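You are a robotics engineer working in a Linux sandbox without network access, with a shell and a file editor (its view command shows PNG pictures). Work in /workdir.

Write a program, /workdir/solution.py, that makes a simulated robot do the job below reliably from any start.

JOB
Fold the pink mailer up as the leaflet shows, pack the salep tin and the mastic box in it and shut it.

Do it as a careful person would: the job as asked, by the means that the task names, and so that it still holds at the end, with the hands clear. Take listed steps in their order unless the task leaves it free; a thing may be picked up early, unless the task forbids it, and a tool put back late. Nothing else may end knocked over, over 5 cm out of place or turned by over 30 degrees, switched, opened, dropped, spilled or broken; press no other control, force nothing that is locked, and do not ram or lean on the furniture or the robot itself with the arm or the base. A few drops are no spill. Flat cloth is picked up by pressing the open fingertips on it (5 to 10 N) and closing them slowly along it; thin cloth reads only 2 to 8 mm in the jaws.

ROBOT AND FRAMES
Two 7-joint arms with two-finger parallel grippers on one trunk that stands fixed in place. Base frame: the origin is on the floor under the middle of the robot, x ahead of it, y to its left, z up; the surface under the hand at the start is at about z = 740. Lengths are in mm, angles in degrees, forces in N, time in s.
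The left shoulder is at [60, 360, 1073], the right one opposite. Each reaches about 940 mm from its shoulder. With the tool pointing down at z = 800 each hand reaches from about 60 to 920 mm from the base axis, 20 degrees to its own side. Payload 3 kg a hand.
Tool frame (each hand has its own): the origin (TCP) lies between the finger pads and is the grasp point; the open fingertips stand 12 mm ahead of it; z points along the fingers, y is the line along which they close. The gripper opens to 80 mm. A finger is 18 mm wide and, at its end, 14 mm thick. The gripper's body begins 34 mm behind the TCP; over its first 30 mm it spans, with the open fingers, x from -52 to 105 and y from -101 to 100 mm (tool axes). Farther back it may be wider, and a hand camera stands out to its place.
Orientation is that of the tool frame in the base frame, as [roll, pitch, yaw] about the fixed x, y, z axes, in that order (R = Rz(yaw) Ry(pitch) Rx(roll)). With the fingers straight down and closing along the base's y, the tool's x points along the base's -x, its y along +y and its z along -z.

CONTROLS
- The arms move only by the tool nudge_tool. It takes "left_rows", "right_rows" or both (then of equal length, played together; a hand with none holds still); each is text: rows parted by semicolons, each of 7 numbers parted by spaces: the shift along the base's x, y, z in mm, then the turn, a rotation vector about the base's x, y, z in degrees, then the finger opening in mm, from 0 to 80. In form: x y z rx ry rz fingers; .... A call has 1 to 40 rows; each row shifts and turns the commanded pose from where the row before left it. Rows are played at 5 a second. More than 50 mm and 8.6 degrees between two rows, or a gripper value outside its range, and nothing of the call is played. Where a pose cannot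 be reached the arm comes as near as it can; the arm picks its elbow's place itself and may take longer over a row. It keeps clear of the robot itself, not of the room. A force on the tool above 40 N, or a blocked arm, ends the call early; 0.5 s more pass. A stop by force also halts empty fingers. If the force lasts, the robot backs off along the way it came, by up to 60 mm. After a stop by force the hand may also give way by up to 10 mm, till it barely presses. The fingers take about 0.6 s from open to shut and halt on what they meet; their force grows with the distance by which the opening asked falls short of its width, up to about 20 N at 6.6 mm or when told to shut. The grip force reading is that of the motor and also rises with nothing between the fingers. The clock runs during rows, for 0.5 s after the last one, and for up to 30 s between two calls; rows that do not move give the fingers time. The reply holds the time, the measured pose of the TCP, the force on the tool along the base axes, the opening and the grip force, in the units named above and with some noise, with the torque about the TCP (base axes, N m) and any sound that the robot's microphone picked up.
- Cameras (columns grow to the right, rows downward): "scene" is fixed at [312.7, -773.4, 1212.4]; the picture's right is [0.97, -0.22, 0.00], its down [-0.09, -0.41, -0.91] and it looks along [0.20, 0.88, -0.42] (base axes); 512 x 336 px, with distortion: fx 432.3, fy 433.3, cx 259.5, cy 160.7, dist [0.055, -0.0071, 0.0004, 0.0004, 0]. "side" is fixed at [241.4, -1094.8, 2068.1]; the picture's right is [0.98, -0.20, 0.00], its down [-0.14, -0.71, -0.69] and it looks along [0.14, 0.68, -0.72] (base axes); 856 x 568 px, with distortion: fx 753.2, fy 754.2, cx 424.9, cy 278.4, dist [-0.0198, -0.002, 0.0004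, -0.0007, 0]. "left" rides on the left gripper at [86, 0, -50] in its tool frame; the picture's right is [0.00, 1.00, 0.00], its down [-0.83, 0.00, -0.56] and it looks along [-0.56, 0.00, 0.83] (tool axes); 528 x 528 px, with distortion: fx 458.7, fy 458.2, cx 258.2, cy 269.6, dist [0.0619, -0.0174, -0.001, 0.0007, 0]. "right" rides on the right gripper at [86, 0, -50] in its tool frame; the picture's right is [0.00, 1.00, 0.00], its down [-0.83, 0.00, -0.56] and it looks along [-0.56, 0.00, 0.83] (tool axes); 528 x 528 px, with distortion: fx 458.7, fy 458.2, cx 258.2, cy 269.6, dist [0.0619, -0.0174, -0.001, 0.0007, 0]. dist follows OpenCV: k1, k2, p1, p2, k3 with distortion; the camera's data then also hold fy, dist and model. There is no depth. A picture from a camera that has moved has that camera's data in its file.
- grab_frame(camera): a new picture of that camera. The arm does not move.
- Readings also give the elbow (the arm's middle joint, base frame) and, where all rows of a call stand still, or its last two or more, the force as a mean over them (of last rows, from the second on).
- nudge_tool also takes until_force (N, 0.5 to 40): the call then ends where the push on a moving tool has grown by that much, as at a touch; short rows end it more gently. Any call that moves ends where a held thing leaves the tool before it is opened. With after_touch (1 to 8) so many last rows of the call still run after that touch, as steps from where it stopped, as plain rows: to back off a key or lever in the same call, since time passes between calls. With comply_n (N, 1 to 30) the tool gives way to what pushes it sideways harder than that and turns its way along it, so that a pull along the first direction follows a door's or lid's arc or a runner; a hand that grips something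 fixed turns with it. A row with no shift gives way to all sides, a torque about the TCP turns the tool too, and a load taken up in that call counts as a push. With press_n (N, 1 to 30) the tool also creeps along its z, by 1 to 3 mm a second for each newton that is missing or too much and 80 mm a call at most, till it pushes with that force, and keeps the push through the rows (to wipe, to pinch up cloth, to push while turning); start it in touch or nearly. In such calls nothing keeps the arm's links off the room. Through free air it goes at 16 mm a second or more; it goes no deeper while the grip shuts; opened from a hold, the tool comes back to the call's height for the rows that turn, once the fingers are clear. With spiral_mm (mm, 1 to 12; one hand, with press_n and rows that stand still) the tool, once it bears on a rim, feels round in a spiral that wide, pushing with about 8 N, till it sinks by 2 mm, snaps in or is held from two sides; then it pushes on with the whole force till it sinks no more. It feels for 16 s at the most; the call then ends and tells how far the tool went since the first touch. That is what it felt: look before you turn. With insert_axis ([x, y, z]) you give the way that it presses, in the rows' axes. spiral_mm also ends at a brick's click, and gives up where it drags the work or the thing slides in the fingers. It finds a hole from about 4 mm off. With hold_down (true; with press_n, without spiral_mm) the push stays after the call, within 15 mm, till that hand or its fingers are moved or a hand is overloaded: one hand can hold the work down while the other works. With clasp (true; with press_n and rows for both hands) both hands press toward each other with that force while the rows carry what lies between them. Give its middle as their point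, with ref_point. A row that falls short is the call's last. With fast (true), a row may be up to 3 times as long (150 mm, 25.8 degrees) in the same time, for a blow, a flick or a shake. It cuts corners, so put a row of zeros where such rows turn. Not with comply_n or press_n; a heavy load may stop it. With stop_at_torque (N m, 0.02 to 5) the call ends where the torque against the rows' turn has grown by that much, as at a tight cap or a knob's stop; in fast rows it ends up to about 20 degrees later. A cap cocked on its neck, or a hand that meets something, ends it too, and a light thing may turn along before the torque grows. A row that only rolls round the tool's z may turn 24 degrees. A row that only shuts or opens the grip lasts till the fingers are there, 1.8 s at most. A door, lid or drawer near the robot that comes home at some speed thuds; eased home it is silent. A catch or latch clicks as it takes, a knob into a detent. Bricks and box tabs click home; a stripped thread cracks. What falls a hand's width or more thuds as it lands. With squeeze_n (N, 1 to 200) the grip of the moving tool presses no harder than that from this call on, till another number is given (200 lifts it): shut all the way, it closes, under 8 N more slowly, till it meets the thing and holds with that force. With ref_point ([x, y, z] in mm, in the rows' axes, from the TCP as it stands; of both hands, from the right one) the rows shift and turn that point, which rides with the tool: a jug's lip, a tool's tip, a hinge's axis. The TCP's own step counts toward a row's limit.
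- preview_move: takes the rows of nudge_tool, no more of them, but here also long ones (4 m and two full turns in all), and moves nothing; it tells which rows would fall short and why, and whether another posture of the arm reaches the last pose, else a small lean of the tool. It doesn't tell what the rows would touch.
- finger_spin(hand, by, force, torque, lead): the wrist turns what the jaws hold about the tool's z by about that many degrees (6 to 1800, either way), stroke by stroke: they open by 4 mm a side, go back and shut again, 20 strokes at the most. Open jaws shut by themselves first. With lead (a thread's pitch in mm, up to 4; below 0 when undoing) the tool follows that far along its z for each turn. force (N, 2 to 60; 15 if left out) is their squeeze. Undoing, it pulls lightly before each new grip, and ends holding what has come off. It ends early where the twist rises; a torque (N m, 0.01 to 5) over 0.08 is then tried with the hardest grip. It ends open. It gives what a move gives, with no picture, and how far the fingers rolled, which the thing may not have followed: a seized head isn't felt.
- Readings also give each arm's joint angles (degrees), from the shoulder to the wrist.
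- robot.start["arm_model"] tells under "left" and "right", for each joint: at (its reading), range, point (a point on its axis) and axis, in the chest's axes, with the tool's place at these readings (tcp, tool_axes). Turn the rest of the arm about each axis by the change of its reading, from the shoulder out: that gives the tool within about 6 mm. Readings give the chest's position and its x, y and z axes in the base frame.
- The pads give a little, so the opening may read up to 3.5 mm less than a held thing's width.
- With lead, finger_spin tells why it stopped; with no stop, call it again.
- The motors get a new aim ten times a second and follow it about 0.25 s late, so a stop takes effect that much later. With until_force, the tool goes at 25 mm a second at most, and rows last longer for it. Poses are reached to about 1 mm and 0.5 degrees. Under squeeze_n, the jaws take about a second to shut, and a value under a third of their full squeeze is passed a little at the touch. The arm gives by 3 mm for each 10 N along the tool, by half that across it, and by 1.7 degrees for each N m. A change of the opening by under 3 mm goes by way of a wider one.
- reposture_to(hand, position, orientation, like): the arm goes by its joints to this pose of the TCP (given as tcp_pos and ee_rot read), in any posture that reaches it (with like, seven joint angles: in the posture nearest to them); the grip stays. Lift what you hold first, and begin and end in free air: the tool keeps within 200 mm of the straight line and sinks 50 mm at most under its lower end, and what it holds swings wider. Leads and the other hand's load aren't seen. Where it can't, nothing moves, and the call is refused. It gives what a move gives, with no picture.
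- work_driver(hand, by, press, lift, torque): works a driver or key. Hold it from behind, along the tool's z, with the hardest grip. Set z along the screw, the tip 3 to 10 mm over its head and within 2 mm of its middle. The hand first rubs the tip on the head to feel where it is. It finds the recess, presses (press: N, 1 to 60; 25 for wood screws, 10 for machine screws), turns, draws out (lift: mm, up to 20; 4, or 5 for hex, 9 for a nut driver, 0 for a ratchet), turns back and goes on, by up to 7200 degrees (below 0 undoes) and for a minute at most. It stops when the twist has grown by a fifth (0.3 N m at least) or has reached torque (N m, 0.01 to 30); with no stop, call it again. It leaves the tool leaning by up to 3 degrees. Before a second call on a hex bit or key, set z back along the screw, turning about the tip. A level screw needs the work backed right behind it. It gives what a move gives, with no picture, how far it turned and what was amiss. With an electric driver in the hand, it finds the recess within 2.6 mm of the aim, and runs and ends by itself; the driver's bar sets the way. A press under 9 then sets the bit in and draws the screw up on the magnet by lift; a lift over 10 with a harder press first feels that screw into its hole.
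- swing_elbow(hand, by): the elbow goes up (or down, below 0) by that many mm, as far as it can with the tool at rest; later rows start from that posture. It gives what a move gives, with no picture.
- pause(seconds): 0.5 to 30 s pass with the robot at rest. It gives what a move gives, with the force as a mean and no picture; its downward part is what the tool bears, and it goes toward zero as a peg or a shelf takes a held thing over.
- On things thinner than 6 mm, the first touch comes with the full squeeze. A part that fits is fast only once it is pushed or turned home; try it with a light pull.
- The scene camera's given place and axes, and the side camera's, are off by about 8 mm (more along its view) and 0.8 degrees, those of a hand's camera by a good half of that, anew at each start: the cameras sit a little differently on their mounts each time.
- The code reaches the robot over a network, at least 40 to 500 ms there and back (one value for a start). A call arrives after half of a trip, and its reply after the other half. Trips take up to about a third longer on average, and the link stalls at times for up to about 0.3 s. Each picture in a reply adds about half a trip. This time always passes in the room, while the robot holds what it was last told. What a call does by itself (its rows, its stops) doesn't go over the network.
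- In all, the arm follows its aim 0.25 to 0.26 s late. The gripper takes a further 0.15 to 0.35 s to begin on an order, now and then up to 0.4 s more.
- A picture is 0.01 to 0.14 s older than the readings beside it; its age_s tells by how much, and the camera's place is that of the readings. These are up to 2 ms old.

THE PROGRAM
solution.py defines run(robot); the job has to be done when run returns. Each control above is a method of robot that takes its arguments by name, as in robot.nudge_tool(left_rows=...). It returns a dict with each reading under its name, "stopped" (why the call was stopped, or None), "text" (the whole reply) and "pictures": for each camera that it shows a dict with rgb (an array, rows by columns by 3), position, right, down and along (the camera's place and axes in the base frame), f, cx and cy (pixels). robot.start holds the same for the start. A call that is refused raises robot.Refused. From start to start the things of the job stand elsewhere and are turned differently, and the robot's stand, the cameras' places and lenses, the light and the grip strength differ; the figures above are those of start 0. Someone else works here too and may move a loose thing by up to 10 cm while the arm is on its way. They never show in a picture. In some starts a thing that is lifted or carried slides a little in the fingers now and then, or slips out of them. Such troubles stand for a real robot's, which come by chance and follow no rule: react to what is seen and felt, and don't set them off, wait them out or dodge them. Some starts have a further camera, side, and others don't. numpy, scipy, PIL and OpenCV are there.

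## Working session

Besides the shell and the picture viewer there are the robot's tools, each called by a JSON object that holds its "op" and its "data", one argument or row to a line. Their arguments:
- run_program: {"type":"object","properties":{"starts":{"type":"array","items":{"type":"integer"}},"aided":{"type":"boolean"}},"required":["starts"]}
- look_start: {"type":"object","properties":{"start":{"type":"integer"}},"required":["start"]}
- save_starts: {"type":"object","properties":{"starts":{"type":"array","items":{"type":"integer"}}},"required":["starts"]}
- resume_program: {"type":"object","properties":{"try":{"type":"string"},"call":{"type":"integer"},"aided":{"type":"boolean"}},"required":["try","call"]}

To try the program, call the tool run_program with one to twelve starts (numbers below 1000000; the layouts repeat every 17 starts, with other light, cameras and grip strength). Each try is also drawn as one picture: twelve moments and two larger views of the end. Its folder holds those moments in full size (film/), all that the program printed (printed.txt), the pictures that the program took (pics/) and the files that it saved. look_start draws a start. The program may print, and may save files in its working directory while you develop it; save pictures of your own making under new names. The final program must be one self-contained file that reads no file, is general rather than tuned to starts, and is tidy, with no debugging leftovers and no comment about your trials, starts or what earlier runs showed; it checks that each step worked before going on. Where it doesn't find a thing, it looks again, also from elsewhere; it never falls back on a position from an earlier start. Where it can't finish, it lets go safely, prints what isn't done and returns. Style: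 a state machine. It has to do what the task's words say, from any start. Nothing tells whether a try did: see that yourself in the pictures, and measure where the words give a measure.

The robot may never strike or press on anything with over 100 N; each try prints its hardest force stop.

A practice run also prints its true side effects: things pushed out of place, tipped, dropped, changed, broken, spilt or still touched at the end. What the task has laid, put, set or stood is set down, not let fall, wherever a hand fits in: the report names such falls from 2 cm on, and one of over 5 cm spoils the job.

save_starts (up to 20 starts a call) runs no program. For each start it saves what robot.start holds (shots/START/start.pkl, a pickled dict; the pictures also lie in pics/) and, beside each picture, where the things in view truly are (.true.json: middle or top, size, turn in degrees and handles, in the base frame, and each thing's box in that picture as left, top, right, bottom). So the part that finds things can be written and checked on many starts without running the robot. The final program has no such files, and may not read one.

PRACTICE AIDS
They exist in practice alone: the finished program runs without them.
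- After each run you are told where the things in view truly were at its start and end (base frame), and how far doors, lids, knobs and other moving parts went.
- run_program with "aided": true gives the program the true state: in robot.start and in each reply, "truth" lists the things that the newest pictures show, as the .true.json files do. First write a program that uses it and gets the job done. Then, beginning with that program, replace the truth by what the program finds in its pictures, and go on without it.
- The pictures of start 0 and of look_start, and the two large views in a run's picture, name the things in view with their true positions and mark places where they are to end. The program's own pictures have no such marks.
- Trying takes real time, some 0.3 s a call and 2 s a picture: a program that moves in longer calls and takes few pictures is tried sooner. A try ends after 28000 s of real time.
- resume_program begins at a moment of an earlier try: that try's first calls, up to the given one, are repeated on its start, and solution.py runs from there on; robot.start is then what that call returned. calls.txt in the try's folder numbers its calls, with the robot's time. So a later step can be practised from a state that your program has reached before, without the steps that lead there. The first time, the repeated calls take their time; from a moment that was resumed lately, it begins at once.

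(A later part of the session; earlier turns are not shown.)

{"op": "run_program", "data": {
  "starts": [19,20,22,24,27,28,31,32,33,17,26,25],
  "aided": true
}}

```text
start 19: the program ran to its end; ended at 960 s after 453 calls; force stops 0; side effects: none; picture: runs/058_start19/film.png
truly, at the start (base frame, mm): pink mailer middle [635.0, 33.0, 741.0], turned 173.0 degrees; salep tin middle [743.0, 388.0, 748.0], turned 138.0 degrees; pink mailer inside top [635.0, 29.0, 743.0], turned 173.0 degrees; mastic box middle [591.0, -413.0, 748.0], turned -172.0 degrees; pink mailer right lid wing middle [517.0, -124.0, 741.0], turned to 0.0 degrees (shut 90.0, open 0.0); pink mailer tuck flap middle [605.0, -215.0, 741.0], turned to -0.0 degrees (shut 90.0, open 0.0); pink mailer lid middle [615.0, -135.0, 741.0], turned to -0.0 degrees (shut 90.0, open 0.0); pink mailer right back ear middle [516.0, -38.0, 741.0], turned to 0.0 degrees (shut 90.0, open 0.0); pink mailer back wall middle [625.0, -52.0, 741.0], turned to -0.0 degrees (shut 90.0, open 0.0); pink mailer left lid wing middle [712.0, -148.0, 741.0], turned to 0.0 degrees (shut 90.0, open 0.0); pink mailer left back ear middle [734.0, -64.0, 741.0], turned to 0.0 degrees (shut 90.0, open 0.0); pink mailer right outer wall middle [518.0, 47.0, 741.0], turned to -0.0 degrees (shut 90.0, open 0.0); pink mailer right wall top middle [486.0, 51.0, 741.0], turned to -0.0 degrees (shut 90.0, open 0.0); pink mailer right inner wall middle [455.0, 55.0, 741.0], turned to -0.0 degrees (shut 90.0, open 0.0); pink mailer left outer wall middle [752.0, 19.0, 741.0], turned to -0.0 degrees (shut 90.0, open 0.0); pink mailer right front ear middle [536.0, 130.0, 741.0], turned to -0.0 degrees (shut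 90.0, open 0.0)
truly, at the end (base frame, mm): pink mailer middle [541.0, -65.0, 741.0], turned -91.0 degrees; salep tin middle [545.0, -34.0, 751.0], turned 179.0 degrees; pink mailer inside top [545.0, -65.0, 743.0], turned -91.0 degrees; mastic box middle [544.0, -89.0, 751.0], turned 179.0 degrees; pink mailer right wall top middle [539.0, -151.0, 800.0], turned to 86.0 degrees (shut 90.0, open 0.0); pink mailer right outer wall middle [539.0, -154.0, 771.0], turned to 89.5 degrees (shut 90.0, open 0.0); pink mailer right lid wing middle [540.0, -143.0, 776.0], turned to 88.9 degrees (shut 90.0, open 0.0); pink mailer right inner wall middle [539.0, -147.0, 771.0], turned to 93.3 degrees (shut 90.0, open 0.0); pink mailer right back ear middle [570.0, -151.0, 769.0], turned to 89.5 degrees (shut 90.0, open 0.0); pink mailer right front ear middle [506.0, -150.0, 770.0], turned to 89.5 degrees (shut 90.0, open 0.0); pink mailer lid middle [541.0, -65.0, 797.0], turned to 91.1 degrees (shut 90.0, open 0.0); pink mailer back wall middle [597.0, -67.0, 771.0], turned to 91.3 degrees (shut 90.0, open 0.0); pink mailer tuck flap middle [487.0, -64.0, 769.0], turned to 88.4 degrees (shut 90.0, open 0.0); pink mailer front wall middle [483.0, -64.0, 770.0], turned to 86.9 degrees (shut 90.0, open 0.0); pink mailer left wall top middle [543.0, 20.0, 800.0], turned to 87.2 degrees (shut 90.0, open 0.0); pink mailer left outer wall middle [543.0, 23.0, 771.0], turned to 89.5 degrees (shut 90.0, open 0.0)
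truly, parts that move: pink mailer right lid wing turns from 90 (shut) to 0 (open) degrees: 0 at the start, 0 to 148.7 on the way, 88.9 at the end; pink mailer tuck flap turns from 90 (shut) to 0 (open) degrees: -0 at the start, -25.7 to 120.1 on the way, 88.4 at the end; pink mailer lid turns from 90 (shut) to 0 (open) degrees: -0 at the start, -42.1 to 91.2 on the way, 91.1 at the end; pink mailer right back ear turns from 90 (shut) to 0 (open) degrees: 0 at the start, -30.7 to 140.9 on the way, 89.5 at the end; pink mailer back wall turns from 90 (shut) to 0 (open) degrees: -0 at the start, -0.1 to 148.9 on the way, 91.3 at the end; pink mailer left lid wing turns from 90 (shut) to 0 (open) degrees: 0 at the start, 0 to 153.9 on the way, 90.2 at the end; pink mailer left back ear turns from 90 (shut) to 0 (open) degrees: 0 at the start, -30.7 to 144.8 on the way, 89.5 at the end; pink mailer right outer wall turns from 90 (shut) to 0 (open) degrees: -0 at the start, -0.1 to 90.4 on the way, 89.5 at the end
The mailer is folded, packed and shut.

start 20: the program ran to its end; ended at 1070 s after 511 calls; force stops 0; side effects: none; picture: runs/058_start20/film.png
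truly, at the start (base frame, mm): pink mailer middle [558.0, -9.0, 741.0], turned -119.0 degrees; salep tin middle [528.0, 354.0, 748.0], turned 127.0 degrees; pink mailer inside top [562.0, -11.0, 743.0], turned -119.0 degrees; mastic box middle [531.0, -325.0, 748.0], turned -71.0 degrees; pink mailer left front ear middle [537.0, 128.0, 741.0], turned to -0.0 degrees (shut 90.0, open 0.0); pink mailer left inner wall middle [645.0, 151.0, 741.0], turned to 0.0 degrees (shut 90.0, open 0.0); pink mailer left wall top middle [630.0, 123.0, 741.0], turned to 0.0 degrees (shut 90.0, open 0.0); pink mailer left outer wall middle [614.0, 95.0, 741.0], turned to -0.0 degrees (shut 90.0, open 0.0); pink mailer right inner wall middle [471.0, -168.0, 741.0], turned to 0.0 degrees (shut 90.0, open 0.0); pink mailer front wall middle [483.0, 32.0, 741.0], turned to 0.0 degrees (shut 90.0, open 0.0); pink mailer right wall top middle [487.0, -140.0, 741.0], turned to 0.0 degrees (shut 90.0, open 0.0); pink mailer right outer wall middle [502.0, -112.0, 741.0], turned to -0.0 degrees (shut 90.0, open 0.0); pink mailer right back ear middle [580.0, -145.0, 741.0], turned to 0.0 degrees (shut 90.0, open 0.0); pink mailer right front ear middle [432.0, -65.0, 741.0], turned to -0.0 degrees (shut 90.0, open 0.0); pink mailer left back ear middle [684.0, 48.0, 741.0], turned to 0.0 degrees (shut 90.0, open 0.0); pink mailer right lid wing middle [661.0, -176.0, 741.0], turned to 0.0 degrees (shut 90.0, open 0.0)
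truly, at the end (base frame, mm): pink mailer middle [498.0, -58.0, 741.0], turned -87.0 degrees; salep tin middle [501.0, -24.0, 751.0], turned -176.0 degrees; pink mailer inside top [502.0, -58.0, 743.0], turned -87.0 degrees; mastic box middle [500.0, -81.0, 751.0], turned 3.0 degrees; pink mailer right wall top middle [503.0, -144.0, 800.0], turned to 87.4 degrees (shut 90.0, open 0.0); pink mailer right outer wall middle [503.0, -147.0, 771.0], turned to 89.5 degrees (shut 90.0, open 0.0); pink mailer right back ear middle [534.0, -142.0, 769.0], turned to 89.5 degrees (shut 90.0, open 0.0); pink mailer right inner wall middle [503.0, -140.0, 771.0], turned to 91.9 degrees (shut 90.0, open 0.0); pink mailer right lid wing middle [503.0, -135.0, 776.0], turned to 91.6 degrees (shut 90.0, open 0.0); pink mailer right front ear middle [469.0, -145.0, 771.0], turned to 89.5 degrees (shut 90.0, open 0.0); pink mailer lid middle [498.0, -58.0, 797.0], turned to 91.3 degrees (shut 90.0, open 0.0); pink mailer back wall middle [554.0, -55.0, 771.0], turned to 91.1 degrees (shut 90.0, open 0.0); pink mailer tuck flap middle [444.0, -62.0, 769.0], turned to 88.2 degrees (shut 90.0, open 0.0); pink mailer front wall middle [439.0, -62.0, 770.0], turned to 85.7 degrees (shut 90.0, open 0.0); pink mailer left wall top middle [493.0, 27.0, 800.0], turned to 86.0 degrees (shut 90.0, open 0.0); pink mailer left back ear middle [524.0, 28.0, 769.0], turned to 89.5 degrees (shut 90.0, open 0.0)
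truly, parts that move: pink mailer left front ear turns from 90 (shut) to 0 (open) degrees: -0 at the start, -26.5 to 143.7 on the way, 89.5 at the end; pink mailer left inner wall turns from 90 (shut) to 0 (open) degrees: 0 at the start, 0 to 112.1 on the way, 93.2 at the end; pink mailer left wall top turns from 90 (shut) to 0 (open) degrees: 0 at the start, -0.4 to 97.6 on the way, 86 at the end; pink mailer left outer wall turns from 90 (shut) to 0 (open) degrees: -0 at the start, -1 to 90.4 on the way, 89.5 at the end; pink mailer right inner wall turns from 90 (shut) to 0 (open) degrees: 0 at the start, -0.4 to 114.6 on the way, 91.9 at the end; pink mailer front wall turns from 90 (shut) to 0 (open) degrees: 0 at the start, 0 to 147.9 on the way, 85.7 at the end; pink mailer right wall top turns from 90 (shut) to 0 (open) degrees: 0 at the start, -0.7 to 97.8 on the way, 87.4 at the end; pink mailer right outer wall turns from 90 (shut) to 0 (open) degrees: -0 at the start, -0.6 to 90.4 on the way, 89.5 at the end
Could not fold the other side wall: the look afterwards does not show it done.
The mailer is folded, packed and shut.

start 22: the program ran to its end; ended at 1256 s after 585 calls; force stops 0; side effects: none; picture: runs/058_start22/film.png
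truly, at the start (base frame, mm): pink mailer middle [547.0, -9.0, 741.0], turned -127.0 degrees; salep tin middle [637.0, 335.0, 748.0], turned 74.0 degrees; pink mailer inside top [550.0, -12.0, 743.0], turned -127.0 degrees; mastic box middle [562.0, -356.0, 748.0], turned 74.0 degrees; pink mailer left inner wall middle [656.0, 136.0, 741.0], turned to 0.0 degrees (shut 90.0, open 0.0); pink mailer left wall top middle [637.0, 110.0, 741.0], turned to 0.0 degrees (shut 90.0, open 0.0); pink mailer left front ear middle [546.0, 129.0, 741.0], turned to -0.0 degrees (shut 90.0, open 0.0); pink mailer right inner wall middle [437.0, -154.0, 741.0], turned to 0.0 degrees (shut 90.0, open 0.0); pink mailer right wall top middle [456.0, -129.0, 741.0], turned to 0.0 degrees (shut 90.0, open 0.0); pink mailer right back ear middle [548.0, -148.0, 741.0], turned to 0.0 degrees (shut 90.0, open 0.0); pink mailer left outer wall middle [617.0, 85.0, 741.0], turned to -0.0 degrees (shut 90.0, open 0.0); pink mailer right outer wall middle [476.0, -103.0, 741.0], turned to -0.0 degrees (shut 90.0, open 0.0); pink mailer right lid wing middle [624.0, -190.0, 741.0], turned to 0.0 degrees (shut 90.0, open 0.0); pink mailer left back ear middle [680.0, 28.0, 741.0], turned to 0.0 degrees (shut 90.0, open 0.0); pink mailer right front ear middle [413.0, -46.0, 741.0], turned to -0.0 degrees (shut 90.0, open 0.0); pink mailer front wall middle [479.0, 42.0, 741.0], turned to 0.0 degrees (shut 90.0, open 0.0)
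truly, at the end (base frame, mm): pink mailer middle [427.0, -53.0, 741.0], turned -100.0 degrees; salep tin middle [437.0, -21.0, 751.0], turned -10.0 degrees; pink mailer inside top [431.0, -53.0, 743.0], turned -100.0 degrees; mastic box middle [425.0, -74.0, 751.0], turned -10.0 degrees; pink mailer right wall top middle [411.0, -136.0, 800.0], turned to 87.6 degrees (shut 90.0, open 0.0); pink mailer right back ear middle [442.0, -142.0, 769.0], turned to 89.5 degrees (shut 90.0, open 0.0); pink mailer right outer wall middle [411.0, -140.0, 771.0], turned to 89.5 degrees (shut 90.0, open 0.0); pink mailer right lid wing middle [413.0, -129.0, 776.0], turned to 88.9 degrees (shut 90.0, open 0.0); pink mailer right inner wall middle [412.0, -133.0, 771.0], turned to 91.6 degrees (shut 90.0, open 0.0); pink mailer right front ear middle [379.0, -130.0, 771.0], turned to 89.5 degrees (shut 90.0, open 0.0); pink mailer back wall middle [482.0, -63.0, 771.0], turned to 91.3 degrees (shut 90.0, open 0.0); pink mailer lid middle [427.0, -53.0, 797.0], turned to 91.1 degrees (shut 90.0, open 0.0); pink mailer left wall top middle [442.0, 31.0, 800.0], turned to 84.6 degrees (shut 90.0, open 0.0); pink mailer left outer wall middle [443.0, 35.0, 771.0], turned to 89.5 degrees (shut 90.0, open 0.0); pink mailer left back ear middle [473.0, 26.0, 769.0], turned to 89.5 degrees (shut 90.0, open 0.0); pink mailer left inner wall middle [441.0, 28.0, 772.0], turned to 94.7 degrees (shut 90.0, open 0.0)
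truly, parts that move: pink mailer left inner wall turns from 90 (shut) to 0 (open) degrees: 0 at the start, 0 to 110.5 on the way, 94.7 at the end; pink mailer left wall top turns from 90 (shut) to 0 (open) degrees: 0 at the start, -0.4 to 98.5 on the way, 84.6 at the end; pink mailer left front ear turns from 90 (shut) to 0 (open) degrees: -0 at the start, -28.1 to 144.8 on the way, 89.5 at the end; pink mailer right inner wall turns from 90 (shut) to 0 (open) degrees: 0 at the start, -0.2 to 108.2 on the way, 91.6 at the end; pink mailer right wall top turns from 90 (shut) to 0 (open) degrees: 0 at the start, -0.5 to 98 on the way, 87.6 at the end; pink mailer right back ear turns from 90 (shut) to 0 (open) degrees: 0 at the start, -28.1 to 141.4 on the way, 89.5 at the end; pink mailer left outer wall turns from 90 (shut) to 0 (open) degrees: -0 at the start, -1.9 to 90.4 on the way, 89.5 at the end; pink mailer right outer wall turns from 90 (shut) to 0 (open) degrees: -0 at the start, -0.6 to 90.4 on the way, 89.5 at the end
Could not fold the first wing: the wing does not give.
Could not fold the first wing: the wing does not give.
Could not fold the other wing: the wing does not give.
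Could not shut the lid: INJECTED.
The mailer is folded, packed and shut.

start 24: the program ran to its end; ended at 1002 s after 458 calls; force stops 0; side effects: none; picture: runs/058_start24/film.png
truly, at the start (base frame, mm): pink mailer middle [586.0, 116.0, 741.0], turned -126.0 degrees; salep tin middle [474.0, 420.0, 748.0], turned 127.0 degrees; pink mailer inside top [589.0, 113.0, 743.0], turned -126.0 degrees; mastic box middle [498.0, -180.0, 748.0], turned 18.0 degrees; pink mailer right inner wall middle [480.0, -31.0, 741.0], turned to 0.0 degrees (shut 90.0, open 0.0); pink mailer right wall top middle [498.0, -6.0, 741.0], turned to 0.0 degrees (shut 90.0, open 0.0); pink mailer right outer wall middle [517.0, 21.0, 741.0], turned to -0.0 degrees (shut 90.0, open 0.0); pink mailer right back ear middle [590.0, -22.0, 741.0], turned to 0.0 degrees (shut 90.0, open 0.0); pink mailer right front ear middle [454.0, 76.0, 741.0], turned to -0.0 degrees (shut 90.0, open 0.0); pink mailer right lid wing middle [667.0, -64.0, 741.0], turned to 0.0 degrees (shut 90.0, open 0.0); pink mailer back wall middle [656.0, 66.0, 741.0], turned to -0.0 degrees (shut 90.0, open 0.0); pink mailer front wall middle [517.0, 166.0, 741.0], turned to 0.0 degrees (shut 90.0, open 0.0); pink mailer left front ear middle [582.0, 254.0, 741.0], turned to -0.0 degrees (shut 90.0, open 0.0); pink mailer lid middle [723.0, 16.0, 741.0], turned to -0.0 degrees (shut 90.0, open 0.0); pink mailer left outer wall middle [655.0, 211.0, 741.0], turned to -0.0 degrees (shut 90.0, open 0.0); pink mailer left wall top middle [674.0, 237.0, 741.0], turned to 0.0 degrees (shut 90.0, open 0.0)
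truly, at the end (base frame, mm): pink mailer middle [518.0, -60.0, 741.0], turned -91.0 degrees; salep tin middle [524.0, -26.0, 751.0], turned 179.0 degrees; pink mailer inside top [522.0, -60.0, 743.0], turned -91.0 degrees; mastic box middle [521.0, -81.0, 751.0], turned -1.0 degrees; pink mailer right wall top middle [517.0, -145.0, 800.0], turned to 88.7 degrees (shut 90.0, open 0.0); pink mailer right outer wall middle [517.0, -148.0, 771.0], turned to 89.5 degrees (shut 90.0, open 0.0); pink mailer right back ear middle [548.0, -145.0, 769.0], turned to 89.5 degrees (shut 90.0, open 0.0); pink mailer right lid wing middle [518.0, -136.0, 776.0], turned to 91.2 degrees (shut 90.0, open 0.0); pink mailer right inner wall middle [517.0, -141.0, 771.0], turned to 90.6 degrees (shut 90.0, open 0.0); pink mailer right front ear middle [483.0, -144.0, 771.0], turned to 89.5 degrees (shut 90.0, open 0.0); pink mailer lid middle [519.0, -60.0, 797.0], turned to 91.5 degrees (shut 90.0, open 0.0); pink mailer back wall middle [574.0, -61.0, 771.0], turned to 90.9 degrees (shut 90.0, open 0.0); pink mailer tuck flap middle [465.0, -59.0, 769.0], turned to 88.0 degrees (shut 90.0, open 0.0); pink mailer front wall middle [460.0, -59.0, 770.0], turned to 86.1 degrees (shut 90.0, open 0.0); pink mailer left wall top middle [520.0, 25.0, 800.0], turned to 82.2 degrees (shut 90.0, open 0.0); pink mailer left outer wall middle [520.0, 29.0, 771.0], turned to 89.6 degrees (shut 90.0, open 0.0)
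truly, parts that move: pink mailer right inner wall turns from 90 (shut) to 0 (open) degrees: 0 at the start, -0.3 to 114.9 on the way, 90.6 at the end; pink mailer right wall top turns from 90 (shut) to 0 (open) degrees: 0 at the start, -0.7 to 97.7 on the way, 88.7 at the end; pink mailer right outer wall turns from 90 (shut) to 0 (open) degrees: -0 at the start, -0.4 to 90.4 on the way, 89.5 at the end; pink mailer right back ear turns from 90 (shut) to 0 (open) degrees: 0 at the start, -31.9 to 143.1 on the way, 89.5 at the end; pink mailer right front ear turns from 90 (shut) to 0 (open) degrees: -0 at the start, -26 to 143.3 on the way, 89.5 at the end; pink mailer right lid wing turns from 90 (shut) to 0 (open) degrees: 0 at the start, 0 to 155.8 on the way, 91.2 at the end; pink mailer back wall turns from 90 (shut) to 0 (open) degrees: -0 at the start, -0 to 149.1 on the way, 90.9 at the end; pink mailer front wall turns from 90 (shut) to 0 (open) degrees: 0 at the start, 0 to 147.6 on the way, 86.1 at the end
The mailer is folded, packed and shut.

start 27: the program ran to its end; ended at 1051 s after 467 calls; force stops 0; side effects: none; picture: runs/058_start27/film.png
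truly, at the start (base frame, mm): pink mailer middle [575.0, 129.0, 741.0], turned -163.0 degrees; salep tin middle [505.0, 453.0, 748.0], turned -89.0 degrees; pink mailer inside top [576.0, 125.0, 743.0], turned -163.0 degrees; mastic box middle [412.0, -145.0, 748.0], turned 135.0 degrees; pink mailer right lid wing middle [532.0, -63.0, 741.0], turned to 0.0 degrees (shut 90.0, open 0.0); pink mailer right back ear middle [495.0, 15.0, 741.0], turned to 0.0 degrees (shut 90.0, open 0.0); pink mailer left front ear middle [654.0, 242.0, 741.0], turned to -0.0 degrees (shut 90.0, open 0.0); pink mailer lid middle [625.0, -33.0, 741.0], turned to -0.0 degrees (shut 90.0, open 0.0); pink mailer front wall middle [549.0, 210.0, 741.0], turned to 0.0 degrees (shut 90.0, open 0.0); pink mailer right wall top middle [432.0, 84.0, 741.0], turned to 0.0 degrees (shut 90.0, open 0.0); pink mailer right inner wall middle [401.0, 74.0, 741.0], turned to 0.0 degrees (shut 90.0, open 0.0); pink mailer right outer wall middle [463.0, 93.0, 741.0], turned to -0.0 degrees (shut 90.0, open 0.0); pink mailer back wall middle [600.0, 47.0, 741.0], turned to -0.0 degrees (shut 90.0, open 0.0); pink mailer tuck flap middle [649.0, -110.0, 741.0], turned to -0.0 degrees (shut 90.0, open 0.0); pink mailer right front ear middle [445.0, 176.0, 741.0], turned to -0.0 degrees (shut 90.0, open 0.0); pink mailer left lid wing middle [719.0, -5.0, 741.0], turned to 0.0 degrees (shut 90.0, open 0.0)
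truly, at the end (base frame, mm): pink mailer middle [510.0, -62.0, 741.0], turned -90.0 degrees; pink mailer inside top [514.0, -62.0, 743.0], turned -90.0 degrees; mastic box middle [512.0, -86.0, 751.0], turned 180.0 degrees; pink mailer right wall top middle [510.0, -148.0, 800.0], turned to 87.4 degrees (shut 90.0, open 0.0); pink mailer right outer wall middle [510.0, -151.0, 771.0], turned to 89.5 degrees (shut 90.0, open 0.0); pink mailer right back ear middle [541.0, -148.0, 769.0], turned to 89.5 degrees (shut 90.0, open 0.0); pink mailer right lid wing middle [511.0, -139.0, 776.0], turned to 90.6 degrees (shut 90.0, open 0.0); pink mailer right inner wall middle [510.0, -144.0, 771.0], turned to 91.9 degrees (shut 90.0, open 0.0); pink mailer right front ear middle [477.0, -148.0, 771.0], turned to 89.5 degrees (shut 90.0, open 0.0); pink mailer lid middle [511.0, -62.0, 797.0], turned to 91.1 degrees (shut 90.0, open 0.0); pink mailer back wall middle [566.0, -62.0, 771.0], turned to 91.3 degrees (shut 90.0, open 0.0); pink mailer tuck flap middle [456.0, -62.0, 769.0], turned to 88.4 degrees (shut 90.0, open 0.0); pink mailer front wall middle [452.0, -62.0, 770.0], turned to 86.5 degrees (shut 90.0, open 0.0); pink mailer left wall top middle [510.0, 23.0, 800.0], turned to 80.9 degrees (shut 90.0, open 0.0); pink mailer left outer wall middle [510.0, 26.0, 771.0], turned to 89.6 degrees (shut 90.0, open 0.0); pink mailer left back ear middle [541.0, 23.0, 769.0], turned to 89.5 degrees (shut 90.0, open 0.0)
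truly, parts that move: pink mailer right lid wing turns from 90 (shut) to 0 (open) degrees: 0 at the start, 0 to 154.6 on the way, 90.6 at the end; pink mailer right back ear turns from 90 (shut) to 0 (open) degrees: 0 at the start, -32 to 142.8 on the way, 89.5 at the end; pink mailer left front ear turns from 90 (shut) to 0 (open) degrees: -0 at the start, -27.8 to 145.6 on the way, 89.5 at the end; pink mailer lid turns from 90 (shut) to 0 (open) degrees: -0 at the start, -43.4 to 91.2 on the way, 91.1 at the end; pink mailer front wall turns from 90 (shut) to 0 (open) degrees: 0 at the start, 0 to 148.8 on the way, 86.5 at the end; pink mailer right wall top turns from 90 (shut) to 0 (open) degrees: 0 at the start, -0.6 to 97.8 on the way, 87.4 at the end; pink mailer right inner wall turns from 90 (shut) to 0 (open) degrees: 0 at the start, -0.3 to 116 on the way, 91.9 at the end; pink mailer right outer wall turns from 90 (shut) to 0 (open) degrees: -0 at the start, -0 to 90.4 on the way, 89.5 at the end
The mailer is folded, packed and shut.

start 28: the program ran to its end; ended at 1110 s after 465 calls; force stops 0; side effects: none; picture: runs/058_start28/film.png
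truly, at the start (base frame, mm): pink mailer middle [477.0, 75.0, 741.0], turned -30.0 degrees; salep tin middle [444.0, 423.0, 748.0], turned -39.0 degrees; pink mailer inside top [479.0, 78.0, 743.0], turned -30.0 degrees; mastic box middle [396.0, -109.0, 748.0], turned -28.0 degrees; pink mailer left lid wing middle [479.0, 272.0, 741.0], turned to 0.0 degrees (shut 90.0, open 0.0); pink mailer tuck flap middle [604.0, 290.0, 741.0], turned to -0.0 degrees (shut 90.0, open 0.0); pink mailer left back ear middle [425.0, 203.0, 741.0], turned to 0.0 degrees (shut 90.0, open 0.0); pink mailer right front ear middle [529.0, -53.0, 741.0], turned to -0.0 degrees (shut 90.0, open 0.0); pink mailer lid middle [563.0, 221.0, 741.0], turned to -0.0 degrees (shut 90.0, open 0.0); pink mailer front wall middle [434.0, 2.0, 741.0], turned to 0.0 degrees (shut 90.0, open 0.0); pink mailer right outer wall middle [578.0, 15.0, 741.0], turned to -0.0 degrees (shut 90.0, open 0.0); pink mailer right wall top middle [606.0, -1.0, 741.0], turned to 0.0 degrees (shut 90.0, open 0.0); pink mailer back wall middle [521.0, 149.0, 741.0], turned to -0.0 degrees (shut 90.0, open 0.0); pink mailer right inner wall middle [634.0, -17.0, 741.0], turned to 0.0 degrees (shut 90.0, open 0.0); pink mailer left wall top middle [348.0, 151.0, 741.0], turned to 0.0 degrees (shut 90.0, open 0.0); pink mailer left inner wall middle [321.0, 167.0, 741.0], turned to 0.0 degrees (shut 90.0, open 0.0)
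truly, at the end (base frame, mm): pink mailer middle [505.0, 64.0, 741.0], turned -90.0 degrees; salep tin middle [509.0, 98.0, 751.0], turned 0.0 degrees; pink mailer inside top [509.0, 64.0, 743.0], turned -90.0 degrees; mastic box middle [508.0, 44.0, 751.0], turned -1.0 degrees; pink mailer left wall top middle [505.0, 149.0, 800.0], turned to 88.2 degrees (shut 90.0, open 0.0); pink mailer left outer wall middle [505.0, 152.0, 771.0], turned to 89.5 degrees (shut 90.0, open 0.0); pink mailer left back ear middle [536.0, 149.0, 769.0], turned to 89.5 degrees (shut 90.0, open 0.0); pink mailer left lid wing middle [505.0, 141.0, 776.0], turned to 90.0 degrees (shut 90.0, open 0.0); pink mailer left inner wall middle [505.0, 145.0, 771.0], turned to 91.1 degrees (shut 90.0, open 0.0); pink mailer left front ear middle [472.0, 149.0, 771.0], turned to 89.5 degrees (shut 90.0, open 0.0); pink mailer lid middle [505.0, 64.0, 797.0], turned to 91.2 degrees (shut 90.0, open 0.0); pink mailer back wall middle [561.0, 64.0, 771.0], turned to 91.2 degrees (shut 90.0, open 0.0); pink mailer tuck flap middle [451.0, 64.0, 769.0], turned to 88.3 degrees (shut 90.0, open 0.0); pink mailer front wall middle [447.0, 64.0, 770.0], turned to 86.5 degrees (shut 90.0, open 0.0); pink mailer right wall top middle [504.0, -21.0, 800.0], turned to 82.8 degrees (shut 90.0, open 0.0); pink mailer right outer wall middle [504.0, -25.0, 771.0], turned to 89.6 degrees (shut 90.0, open 0.0)
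truly, parts that move: pink mailer left lid wing turns from 90 (shut) to 0 (open) degrees: 0 at the start, 0 to 153.5 on the way, 90 at the end; pink mailer tuck flap turns from 90 (shut) to 0 (open) degrees: -0 at the start, -24.9 to 117.9 on the way, 88.3 at the end; pink mailer left back ear turns from 90 (shut) to 0 (open) degrees: 0 at the start, -28.1 to 142.7 on the way, 89.5 at the end; pink mailer right front ear turns from 90 (shut) to 0 (open) degrees: -0 at the start, -28.3 to 146.1 on the way, 89.5 at the end; pink mailer lid turns from 90 (shut) to 0 (open) degrees: -0 at the start, -41.9 to 91.3 on the way, 91.2 at the end; pink mailer front wall turns from 90 (shut) to 0 (open) degrees: 0 at the start, 0 to 148.9 on the way, 86.5 at the end; pink mailer right outer wall turns from 90 (shut) to 0 (open) degrees: -0 at the start, -0.6 to 90.4 on the way, 89.6 at the end; pink mailer right wall top turns from 90 (shut) to 0 (open) degrees: 0 at the start, -0.3 to 98.5 on the way, 82.8 at the end
The mailer is folded, packed and shut.

start 31: the program ran to its end; ended at 1127 s after 519 calls; force stops 0; side effects: none; picture: runs/058_start31/film.png
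truly, at the start (base frame, mm): pink mailer middle [600.0, -2.0, 741.0], turned 30.0 degrees; salep tin middle [677.0, 289.0, 748.0], turned 65.0 degrees; pink mailer inside top [598.0, 1.0, 743.0], turned 30.0 degrees; mastic box middle [685.0, -333.0, 748.0], turned 76.0 degrees; pink mailer right lid wing middle [599.0, 194.0, 741.0], turned to 0.0 degrees (shut 90.0, open 0.0); pink mailer right back ear middle [652.0, 125.0, 741.0], turned to 0.0 degrees (shut 90.0, open 0.0); pink mailer left front ear middle [547.0, -130.0, 741.0], turned to -0.0 degrees (shut 90.0, open 0.0); pink mailer lid middle [515.0, 144.0, 741.0], turned to -0.0 degrees (shut 90.0, open 0.0); pink mailer right wall top middle [729.0, 73.0, 741.0], turned to 0.0 degrees (shut 90.0, open 0.0); pink mailer right inner wall middle [757.0, 89.0, 741.0], turned to 0.0 degrees (shut 90.0, open 0.0); pink mailer right outer wall middle [701.0, 56.0, 741.0], turned to -0.0 degrees (shut 90.0, open 0.0); pink mailer back wall middle [557.0, 72.0, 741.0], turned to -0.0 degrees (shut 90.0, open 0.0); pink mailer tuck flap middle [474.0, 213.0, 741.0], turned to -0.0 degrees (shut 90.0, open 0.0); pink mailer front wall middle [642.0, -76.0, 741.0], turned to 0.0 degrees (shut 90.0, open 0.0); pink mailer left wall top middle [470.0, -78.0, 741.0], turned to -0.0 degrees (shut 90.0, open 0.0); pink mailer left inner wall middle [442.0, -94.0, 741.0], turned to -0.0 degrees (shut 90.0, open 0.0)
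truly, at the end (base frame, mm): pink mailer middle [541.0, 61.0, 741.0], turned -87.0 degrees; salep tin middle [546.0, 98.0, 751.0], turned 3.0 degrees; pink mailer inside top [545.0, 62.0, 743.0], turned -87.0 degrees; mastic box middle [546.0, 41.0, 751.0], turned 3.0 degrees; pink mailer left wall top middle [537.0, 147.0, 800.0], turned to 84.7 degrees (shut 90.0, open 0.0); pink mailer left outer wall middle [537.0, 150.0, 771.0], turned to 89.5 degrees (shut 90.0, open 0.0); pink mailer left lid wing middle [538.0, 138.0, 776.0], turned to 89.7 degrees (shut 90.0, open 0.0); pink mailer left inner wall middle [537.0, 143.0, 772.0], turned to 94.5 degrees (shut 90.0, open 0.0); pink mailer left back ear middle [568.0, 148.0, 769.0], turned to 89.5 degrees (shut 90.0, open 0.0); pink mailer left front ear middle [504.0, 145.0, 771.0], turned to 89.5 degrees (shut 90.0, open 0.0); pink mailer lid middle [541.0, 61.0, 797.0], turned to 91.1 degrees (shut 90.0, open 0.0); pink mailer back wall middle [597.0, 64.0, 771.0], turned to 91.3 degrees (shut 90.0, open 0.0); pink mailer tuck flap middle [487.0, 59.0, 769.0], turned to 88.4 degrees (shut 90.0, open 0.0); pink mailer front wall middle [482.0, 59.0, 770.0], turned to 86.2 degrees (shut 90.0, open 0.0); pink mailer right wall top middle [545.0, -24.0, 800.0], turned to 84.5 degrees (shut 90.0, open 0.0); pink mailer right outer wall middle [545.0, -27.0, 771.0], turned to 89.5 degrees (shut 90.0, open 0.0)
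truly, parts that move: pink mailer right lid wing turns from 90 (shut) to 0 (open) degrees: 0 at the start, 0 to 152.9 on the way, 89.7 at the end; pink mailer right back ear turns from 90 (shut) to 0 (open) degrees: 0 at the start, -28.7 to 144.2 on the way, 89.5 at the end; pink mailer left front ear turns from 90 (shut) to 0 (open) degrees: -0 at the start, -29.8 to 144.9 on the way, 89.5 at the end; pink mailer lid turns from 90 (shut) to 0 (open) degrees: -0 at the start, -40.8 to 91.2 on the way, 91.1 at the end; pink mailer right wall top turns from 90 (shut) to 0 (open) degrees: 0 at the start, -1.6 to 98.6 on the way, 84.5 at the end; pink mailer right inner wall turns from 90 (shut) to 0 (open) degrees: 0 at the start, -1.3 to 117.5 on the way, 94.8 at the end; pink mailer right outer wall turns from 90 (shut) to 0 (open) degrees: -0 at the start, -0 to 90.4 on the way, 89.5 at the end; pink mailer back wall turns from 90 (shut) to 0 (open) degrees: -0 at the start, -0 to 148.6 on the way, 91.3 at the end
The mailer is folded, packed and shut.

start 32: the program ran to its end; ended at 1008 s after 466 calls; force stops 0; side effects: none; picture: runs/058_start32/film.png
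truly, at the start (base frame, mm): pink mailer middle [599.0, 77.0, 741.0], turned 180.0 degrees; salep tin middle [537.0, 321.0, 748.0], turned 17.0 degrees; pink mailer inside top [599.0, 73.0, 743.0], turned 180.0 degrees; mastic box middle [590.0, -238.0, 748.0], turned 161.0 degrees; pink mailer front wall middle [599.0, 162.0, 741.0], turned to 0.0 degrees (shut 90.0, open 0.0); pink mailer right front ear middle [490.0, 161.0, 741.0], turned to -0.0 degrees (shut 90.0, open 0.0); pink mailer tuck flap middle [598.0, -173.0, 741.0], turned to -0.0 degrees (shut 90.0, open 0.0); pink mailer left front ear middle [709.0, 160.0, 741.0], turned to -0.0 degrees (shut 90.0, open 0.0); pink mailer right lid wing middle [500.0, -93.0, 741.0], turned to 0.0 degrees (shut 90.0, open 0.0); pink mailer lid middle [598.0, -93.0, 741.0], turned to -0.0 degrees (shut 90.0, open 0.0); pink mailer right back ear middle [489.0, -7.0, 741.0], turned to 0.0 degrees (shut 90.0, open 0.0); pink mailer back wall middle [599.0, -9.0, 741.0], turned to -0.0 degrees (shut 90.0, open 0.0); pink mailer right outer wall middle [482.0, 77.0, 741.0], turned to -0.0 degrees (shut 90.0, open 0.0); pink mailer left lid wing middle [697.0, -94.0, 741.0], turned to 0.0 degrees (shut 90.0, open 0.0); pink mailer right wall top middle [449.0, 77.0, 741.0], turned to 0.0 degrees (shut 90.0, open 0.0); pink mailer left outer wall middle [717.0, 76.0, 741.0], turned to -0.0 degrees (shut 90.0, open 0.0)
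truly, at the end (base frame, mm): pink mailer middle [542.0, -62.0, 741.0], turned -93.0 degrees; salep tin middle [546.0, -29.0, 751.0], turned -3.0 degrees; pink mailer inside top [546.0, -62.0, 743.0], turned -93.0 degrees; mastic box middle [545.0, -83.0, 751.0], turned 177.0 degrees; pink mailer right wall top middle [539.0, -147.0, 800.0], turned to 85.0 degrees (shut 90.0, open 0.0); pink mailer right outer wall middle [538.0, -150.0, 771.0], turned to 89.5 degrees (shut 90.0, open 0.0); pink mailer right inner wall middle [539.0, -143.0, 772.0], turned to 94.3 degrees (shut 90.0, open 0.0); pink mailer right lid wing middle [540.0, -139.0, 776.0], turned to 90.2 degrees (shut 90.0, open 0.0); pink mailer right back ear middle [570.0, -148.0, 769.0], turned to 89.5 degrees (shut 90.0, open 0.0); pink mailer right front ear middle [505.0, -145.0, 771.0], turned to 89.5 degrees (shut 90.0, open 0.0); pink mailer lid middle [543.0, -62.0, 797.0], turned to 91.4 degrees (shut 90.0, open 0.0); pink mailer back wall middle [598.0, -64.0, 771.0], turned to 91.0 degrees (shut 90.0, open 0.0); pink mailer tuck flap middle [489.0, -59.0, 769.0], turned to 88.0 degrees (shut 90.0, open 0.0); pink mailer front wall middle [484.0, -59.0, 770.0], turned to 86.1 degrees (shut 90.0, open 0.0); pink mailer left wall top middle [546.0, 23.0, 800.0], turned to 83.4 degrees (shut 90.0, open 0.0); pink mailer left outer wall middle [546.0, 27.0, 771.0], turned to 89.5 degrees (shut 90.0, open 0.0)
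truly, parts that move: pink mailer front wall turns from 90 (shut) to 0 (open) degrees: 0 at the start, 0 to 148.8 on the way, 86.1 at the end; pink mailer right front ear turns from 90 (shut) to 0 (open) degrees: -0 at the start, -28.3 to 146.9 on the way, 89.5 at the end; pink mailer tuck flap turns from 90 (shut) to 0 (open) degrees: -0 at the start, -25.3 to 116.6 on the way, 88 at the end; pink mailer left front ear turns from 90 (shut) to 0 (open) degrees: -0 at the start, -28.3 to 143.8 on the way, 89.5 at the end; pink mailer right lid wing turns from 90 (shut) to 0 (open) degrees: 0 at the start, 0 to 154 on the way, 90.2 at the end; pink mailer lid turns from 90 (shut) to 0 (open) degrees: -0 at the start, -41.2 to 91.5 on the way, 91.4 at the end; pink mailer right back ear turns from 90 (shut) to 0 (open) degrees: 0 at the start, -34.1 to 142.1 on the way, 89.5 at the end; pink mailer back wall turns from 90 (shut) to 0 (open) degrees: -0 at the start, -0 to 149.6 on the way, 91 at the end
The mailer is folded, packed and shut.

start 33: the program ran to its end; ended at 991 s after 470 calls; force stops 0; side effects: none; picture: runs/058_start33/film.png
truly, at the start (base frame, mm): pink mailer middle [585.0, 81.0, 741.0], turned -91.0 degrees; salep tin middle [654.0, 350.0, 748.0], turned 132.0 degrees; pink mailer inside top [589.0, 80.0, 743.0], turned -91.0 degrees; mastic box middle [658.0, -283.0, 748.0], turned -135.0 degrees; pink mailer left front ear middle [503.0, 192.0, 741.0], turned to -0.0 degrees (shut 90.0, open 0.0); pink mailer left inner wall middle [589.0, 262.0, 741.0], turned to 0.0 degrees (shut 90.0, open 0.0); pink mailer left wall top middle [588.0, 230.0, 741.0], turned to 0.0 degrees (shut 90.0, open 0.0); pink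 mailer left outer wall middle [587.0, 198.0, 741.0], turned to -0.0 degrees (shut 90.0, open 0.0); pink mailer front wall middle [499.0, 83.0, 741.0], turned to 0.0 degrees (shut 90.0, open 0.0); pink mailer right inner wall middle [580.0, -101.0, 741.0], turned to 0.0 degrees (shut 90.0, open 0.0); pink mailer right wall top middle [581.0, -69.0, 741.0], turned to 0.0 degrees (shut 90.0, open 0.0); pink mailer right outer wall middle [582.0, -37.0, 741.0], turned to -0.0 degrees (shut 90.0, open 0.0); pink mailer left back ear middle [671.0, 188.0, 741.0], turned to 0.0 degrees (shut 90.0, open 0.0); pink mailer right back ear middle [666.0, -31.0, 741.0], turned to 0.0 degrees (shut 90.0, open 0.0); pink mailer right front ear middle [498.0, -27.0, 741.0], turned to -0.0 degrees (shut 90.0, open 0.0); pink mailer right lid wing middle [752.0, -22.0, 741.0], turned to 0.0 degrees (shut 90.0, open 0.0)
truly, at the end (base frame, mm): pink mailer middle [523.0, -59.0, 741.0], turned -91.0 degrees; salep tin middle [528.0, -27.0, 751.0], turned 179.0 degrees; pink mailer inside top [527.0, -60.0, 743.0], turned -91.0 degrees; mastic box middle [526.0, -82.0, 751.0], turned 178.0 degrees; pink mailer right wall top middle [521.0, -145.0, 800.0], turned to 85.4 degrees (shut 90.0, open 0.0); pink mailer right outer wall middle [521.0, -148.0, 771.0], turned to 89.5 degrees (shut 90.0, open 0.0); pink mailer right back ear middle [552.0, -145.0, 769.0], turned to 89.5 degrees (shut 90.0, open 0.0); pink mailer right inner wall middle [521.0, -141.0, 772.0], turned to 93.9 degrees (shut 90.0, open 0.0); pink mailer right lid wing middle [522.0, -136.0, 776.0], turned to 90.8 degrees (shut 90.0, open 0.0); pink mailer right front ear middle [488.0, -144.0, 771.0], turned to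 89.5 degrees (shut 90.0, open 0.0); pink mailer lid middle [524.0, -59.0, 797.0], turned to 91.1 degrees (shut 90.0, open 0.0); pink mailer back wall middle [579.0, -61.0, 771.0], turned to 91.3 degrees (shut 90.0, open 0.0); pink mailer tuck flap middle [469.0, -58.0, 769.0], turned to 88.4 degrees (shut 90.0, open 0.0); pink mailer front wall middle [465.0, -58.0, 770.0], turned to 86.0 degrees (shut 90.0, open 0.0); pink mailer left wall top middle [525.0, 26.0, 800.0], turned to 86.1 degrees (shut 90.0, open 0.0); pink mailer left outer wall middle [526.0, 29.0, 771.0], turned to 89.5 degrees (shut 90.0, open 0.0)
truly, parts that move: pink mailer left front ear turns from 90 (shut) to 0 (open) degrees: -0 at the start, -27.8 to 144.9 on the way, 89.5 at the end; pink mailer left inner wall turns from 90 (shut) to 0 (open) degrees: 0 at the start, -1.3 to 119.5 on the way, 93.2 at the end; pink mailer left wall top turns from 90 (shut) to 0 (open) degrees: 0 at the start, -1.6 to 98.6 on the way, 86.1 at the end; pink mailer left outer wall turns from 90 (shut) to 0 (open) degrees: -0 at the start, -0 to 90.4 on the way, 89.5 at the end; pink mailer front wall turns from 90 (shut) to 0 (open) degrees: 0 at the start, 0 to 148.5 on the way, 86 at the end; pink mailer right inner wall turns from 90 (shut) to 0 (open) degrees: 0 at the start, -0.3 to 115.5 on the way, 93.9 at the end; pink mailer right wall top turns from 90 (shut) to 0 (open) degrees: 0 at the start, -0.6 to 97.3 on the way, 85.4 at the end; pink mailer right outer wall turns from 90 (shut) to 0 (open) degrees: -0 at the start, -0 to 90.4 on the way, 89.5 at the end
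The mailer is folded, packed and shut.

start 17: the program ran to its end; ended at 1010 s after 473 calls; force stops 1, the hardest at 40 N; side effects: none; picture: runs/058_start17/film.png
truly, at the start (base frame, mm): pink mailer middle [422.0, 156.0, 741.0], turned -135.0 degrees; salep tin middle [364.0, 364.0, 748.0], turned -112.0 degrees; pink mailer inside top [425.0, 153.0, 743.0], turned -135.0 degrees; mastic box middle [492.0, -273.0, 748.0], turned 178.0 degrees; pink mailer right lid wing middle [472.0, -35.0, 741.0], turned to 0.0 degrees (shut 90.0, open 0.0); pink mailer left front ear middle [441.0, 293.0, 741.0], turned to -0.0 degrees (shut 90.0, open 0.0); pink mailer right back ear middle [403.0, 18.0, 741.0], turned to 0.0 degrees (shut 90.0, open 0.0); pink mailer lid middle [541.0, 35.0, 741.0], turned to -0.0 degrees (shut 90.0, open 0.0); pink mailer tuck flap middle [598.0, -22.0, 741.0], turned to -0.0 degrees (shut 90.0, open 0.0); pink mailer left inner wall middle [551.0, 284.0, 741.0], turned to 0.0 degrees (shut 90.0, open 0.0); pink mailer left wall top middle [528.0, 261.0, 741.0], turned to 0.0 degrees (shut 90.0, open 0.0); pink mailer back wall middle [482.0, 95.0, 741.0], turned to -0.0 degrees (shut 90.0, open 0.0); pink mailer left outer wall middle [505.0, 238.0, 741.0], turned to -0.0 degrees (shut 90.0, open 0.0); pink mailer front wall middle [362.0, 216.0, 741.0], turned to 0.0 degrees (shut 90.0, open 0.0); pink mailer right outer wall middle [339.0, 73.0, 741.0], turned to -0.0 degrees (shut 90.0, open 0.0); pink mailer right wall top middle [316.0, 50.0, 741.0], turned to 0.0 degrees (shut 90.0, open 0.0)
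truly, at the end (base frame, mm): pink mailer middle [495.0, -59.0, 741.0], turned -93.0 degrees; salep tin middle [504.0, -24.0, 751.0], turned -3.0 degrees; pink mailer inside top [499.0, -59.0, 743.0], turned -93.0 degrees; mastic box middle [501.0, -79.0, 751.0], turned 177.0 degrees; pink mailer right wall top middle [491.0, -144.0, 800.0], turned to 88.7 degrees (shut 90.0, open 0.0); pink mailer right back ear middle [521.0, -146.0, 769.0], turned to 89.5 degrees (shut 90.0, open 0.0); pink mailer right outer wall middle [490.0, -147.0, 771.0], turned to 89.5 degrees (shut 90.0, open 0.0); pink mailer right inner wall middle [491.0, -140.0, 771.0], turned to 90.6 degrees (shut 90.0, open 0.0); pink mailer right lid wing middle [491.0, -134.0, 776.0], turned to 93.3 degrees (shut 90.0, open 0.0); pink mailer right front ear middle [457.0, -142.0, 771.0], turned to 89.5 degrees (shut 90.0, open 0.0); pink mailer lid middle [496.0, -59.0, 797.0], turned to 91.1 degrees (shut 90.0, open 0.0); pink mailer back wall middle [551.0, -62.0, 771.0], turned to 91.3 degrees (shut 90.0, open 0.0); pink mailer left wall top middle [500.0, 26.0, 800.0], turned to 85.0 degrees (shut 90.0, open 0.0); pink mailer tuck flap middle [441.0, -56.0, 769.0], turned to 88.4 degrees (shut 90.0, open 0.0); pink mailer front wall middle [437.0, -56.0, 770.0], turned to 85.5 degrees (shut 90.0, open 0.0); pink mailer left outer wall middle [500.0, 30.0, 771.0], turned to 89.5 degrees (shut 90.0, open 0.0)
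truly, parts that move: pink mailer right lid wing turns from 90 (shut) to 0 (open) degrees: 0 at the start, 0 to 161.9 on the way, 93.3 at the end; pink mailer left front ear turns from 90 (shut) to 0 (open) degrees: -0 at the start, -21.2 to 144 on the way, 89.5 at the end; pink mailer right back ear turns from 90 (shut) to 0 (open) degrees: 0 at the start, -32.4 to 142.5 on the way, 89.5 at the end; pink mailer lid turns from 90 (shut) to 0 (open) degrees: -0 at the start, -42.6 to 91.1 on the way, 91.1 at the end; pink mailer tuck flap turns from 90 (shut) to 0 (open) degrees: -0 at the start, -25 to 118.1 on the way, 88.4 at the end; pink mailer left inner wall turns from 90 (shut) to 0 (open) degrees: 0 at the start, 0 to 112.8 on the way, 94.2 at the end; pink mailer left wall top turns from 90 (shut) to 0 (open) degrees: 0 at the start, -0.3 to 97.9 on the way, 85 at the end; pink mailer back wall turns from 90 (shut) to 0 (open) degrees: -0 at the start, -0.1 to 149.3 on the way, 91.3 at the end
The mailer is folded, packed and shut.

start 26: the program ran to its end; ended at 1108 s after 491 calls; force stops 0; side effects: none; picture: runs/058_start26/film.png
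truly, at the start (base frame, mm): pink mailer middle [505.0, -98.0, 741.0], turned -55.0 degrees; salep tin middle [405.0, 304.0, 748.0], turned -161.0 degrees; pink mailer inside top [508.0, -96.0, 743.0], turned -55.0 degrees; mastic box middle [366.0, -429.0, 748.0], turned 97.0 degrees; pink mailer left lid wing middle [588.0, 80.0, 741.0], turned to 0.0 degrees (shut 90.0, open 0.0); pink mailer tuck flap middle [710.0, 45.0, 741.0], turned to -0.0 degrees (shut 90.0, open 0.0); pink mailer right front ear middle [499.0, -236.0, 741.0], turned to -0.0 degrees (shut 90.0, open 0.0); pink mailer lid middle [644.0, -1.0, 741.0], turned to -0.0 degrees (shut 90.0, open 0.0); pink mailer right inner wall middle [609.0, -247.0, 741.0], turned to 0.0 degrees (shut 90.0, open 0.0); pink mailer left back ear middle [511.0, 40.0, 741.0], turned to 0.0 degrees (shut 90.0, open 0.0); pink mailer right wall top middle [591.0, -221.0, 741.0], turned to 0.0 degrees (shut 90.0, open 0.0); pink mailer right outer wall middle [572.0, -195.0, 741.0], turned to -0.0 degrees (shut 90.0, open 0.0); pink mailer back wall middle [575.0, -49.0, 741.0], turned to -0.0 degrees (shut 90.0, open 0.0); pink mailer right lid wing middle [701.0, -81.0, 741.0], turned to 0.0 degrees (shut 90.0, open 0.0); pink mailer front wall middle [435.0, -147.0, 741.0], turned to 0.0 degrees (shut 90.0, open 0.0); pink mailer left outer wall middle [438.0, -2.0, 741.0], turned to -0.0 degrees (shut 90.0, open 0.0)
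truly, at the end (base frame, mm): pink mailer middle [502.0, 65.0, 741.0], turned -88.0 degrees; salep tin middle [506.0, 99.0, 751.0], turned -178.0 degrees; pink mailer inside top [506.0, 65.0, 743.0], turned -88.0 degrees; mastic box middle [507.0, 45.0, 751.0], turned 2.0 degrees; pink mailer left wall top middle [499.0, 150.0, 800.0], turned to 89.0 degrees (shut 90.0, open 0.0); pink mailer left outer wall middle [499.0, 154.0, 771.0], turned to 89.5 degrees (shut 90.0, open 0.0); pink mailer left back ear middle [530.0, 151.0, 769.0], turned to 89.5 degrees (shut 90.0, open 0.0); pink mailer left lid wing middle [499.0, 142.0, 776.0], turned to 90.6 degrees (shut 90.0, open 0.0); pink mailer left inner wall middle [499.0, 146.0, 771.0], turned to 90.3 degrees (shut 90.0, open 0.0); pink mailer left front ear middle [465.0, 149.0, 771.0], turned to 89.5 degrees (shut 90.0, open 0.0); pink mailer lid middle [502.0, 65.0, 797.0], turned to 91.1 degrees (shut 90.0, open 0.0); pink mailer back wall middle [557.0, 67.0, 771.0], turned to 91.3 degrees (shut 90.0, open 0.0); pink mailer tuck flap middle [448.0, 63.0, 769.0], turned to 88.4 degrees (shut 90.0, open 0.0); pink mailer front wall middle [443.0, 63.0, 770.0], turned to 86.2 degrees (shut 90.0, open 0.0); pink mailer right wall top middle [504.0, -20.0, 800.0], turned to 78.3 degrees (shut 90.0, open 0.0); pink mailer right outer wall middle [505.0, -23.0, 771.0], turned to 89.6 degrees (shut 90.0, open 0.0)
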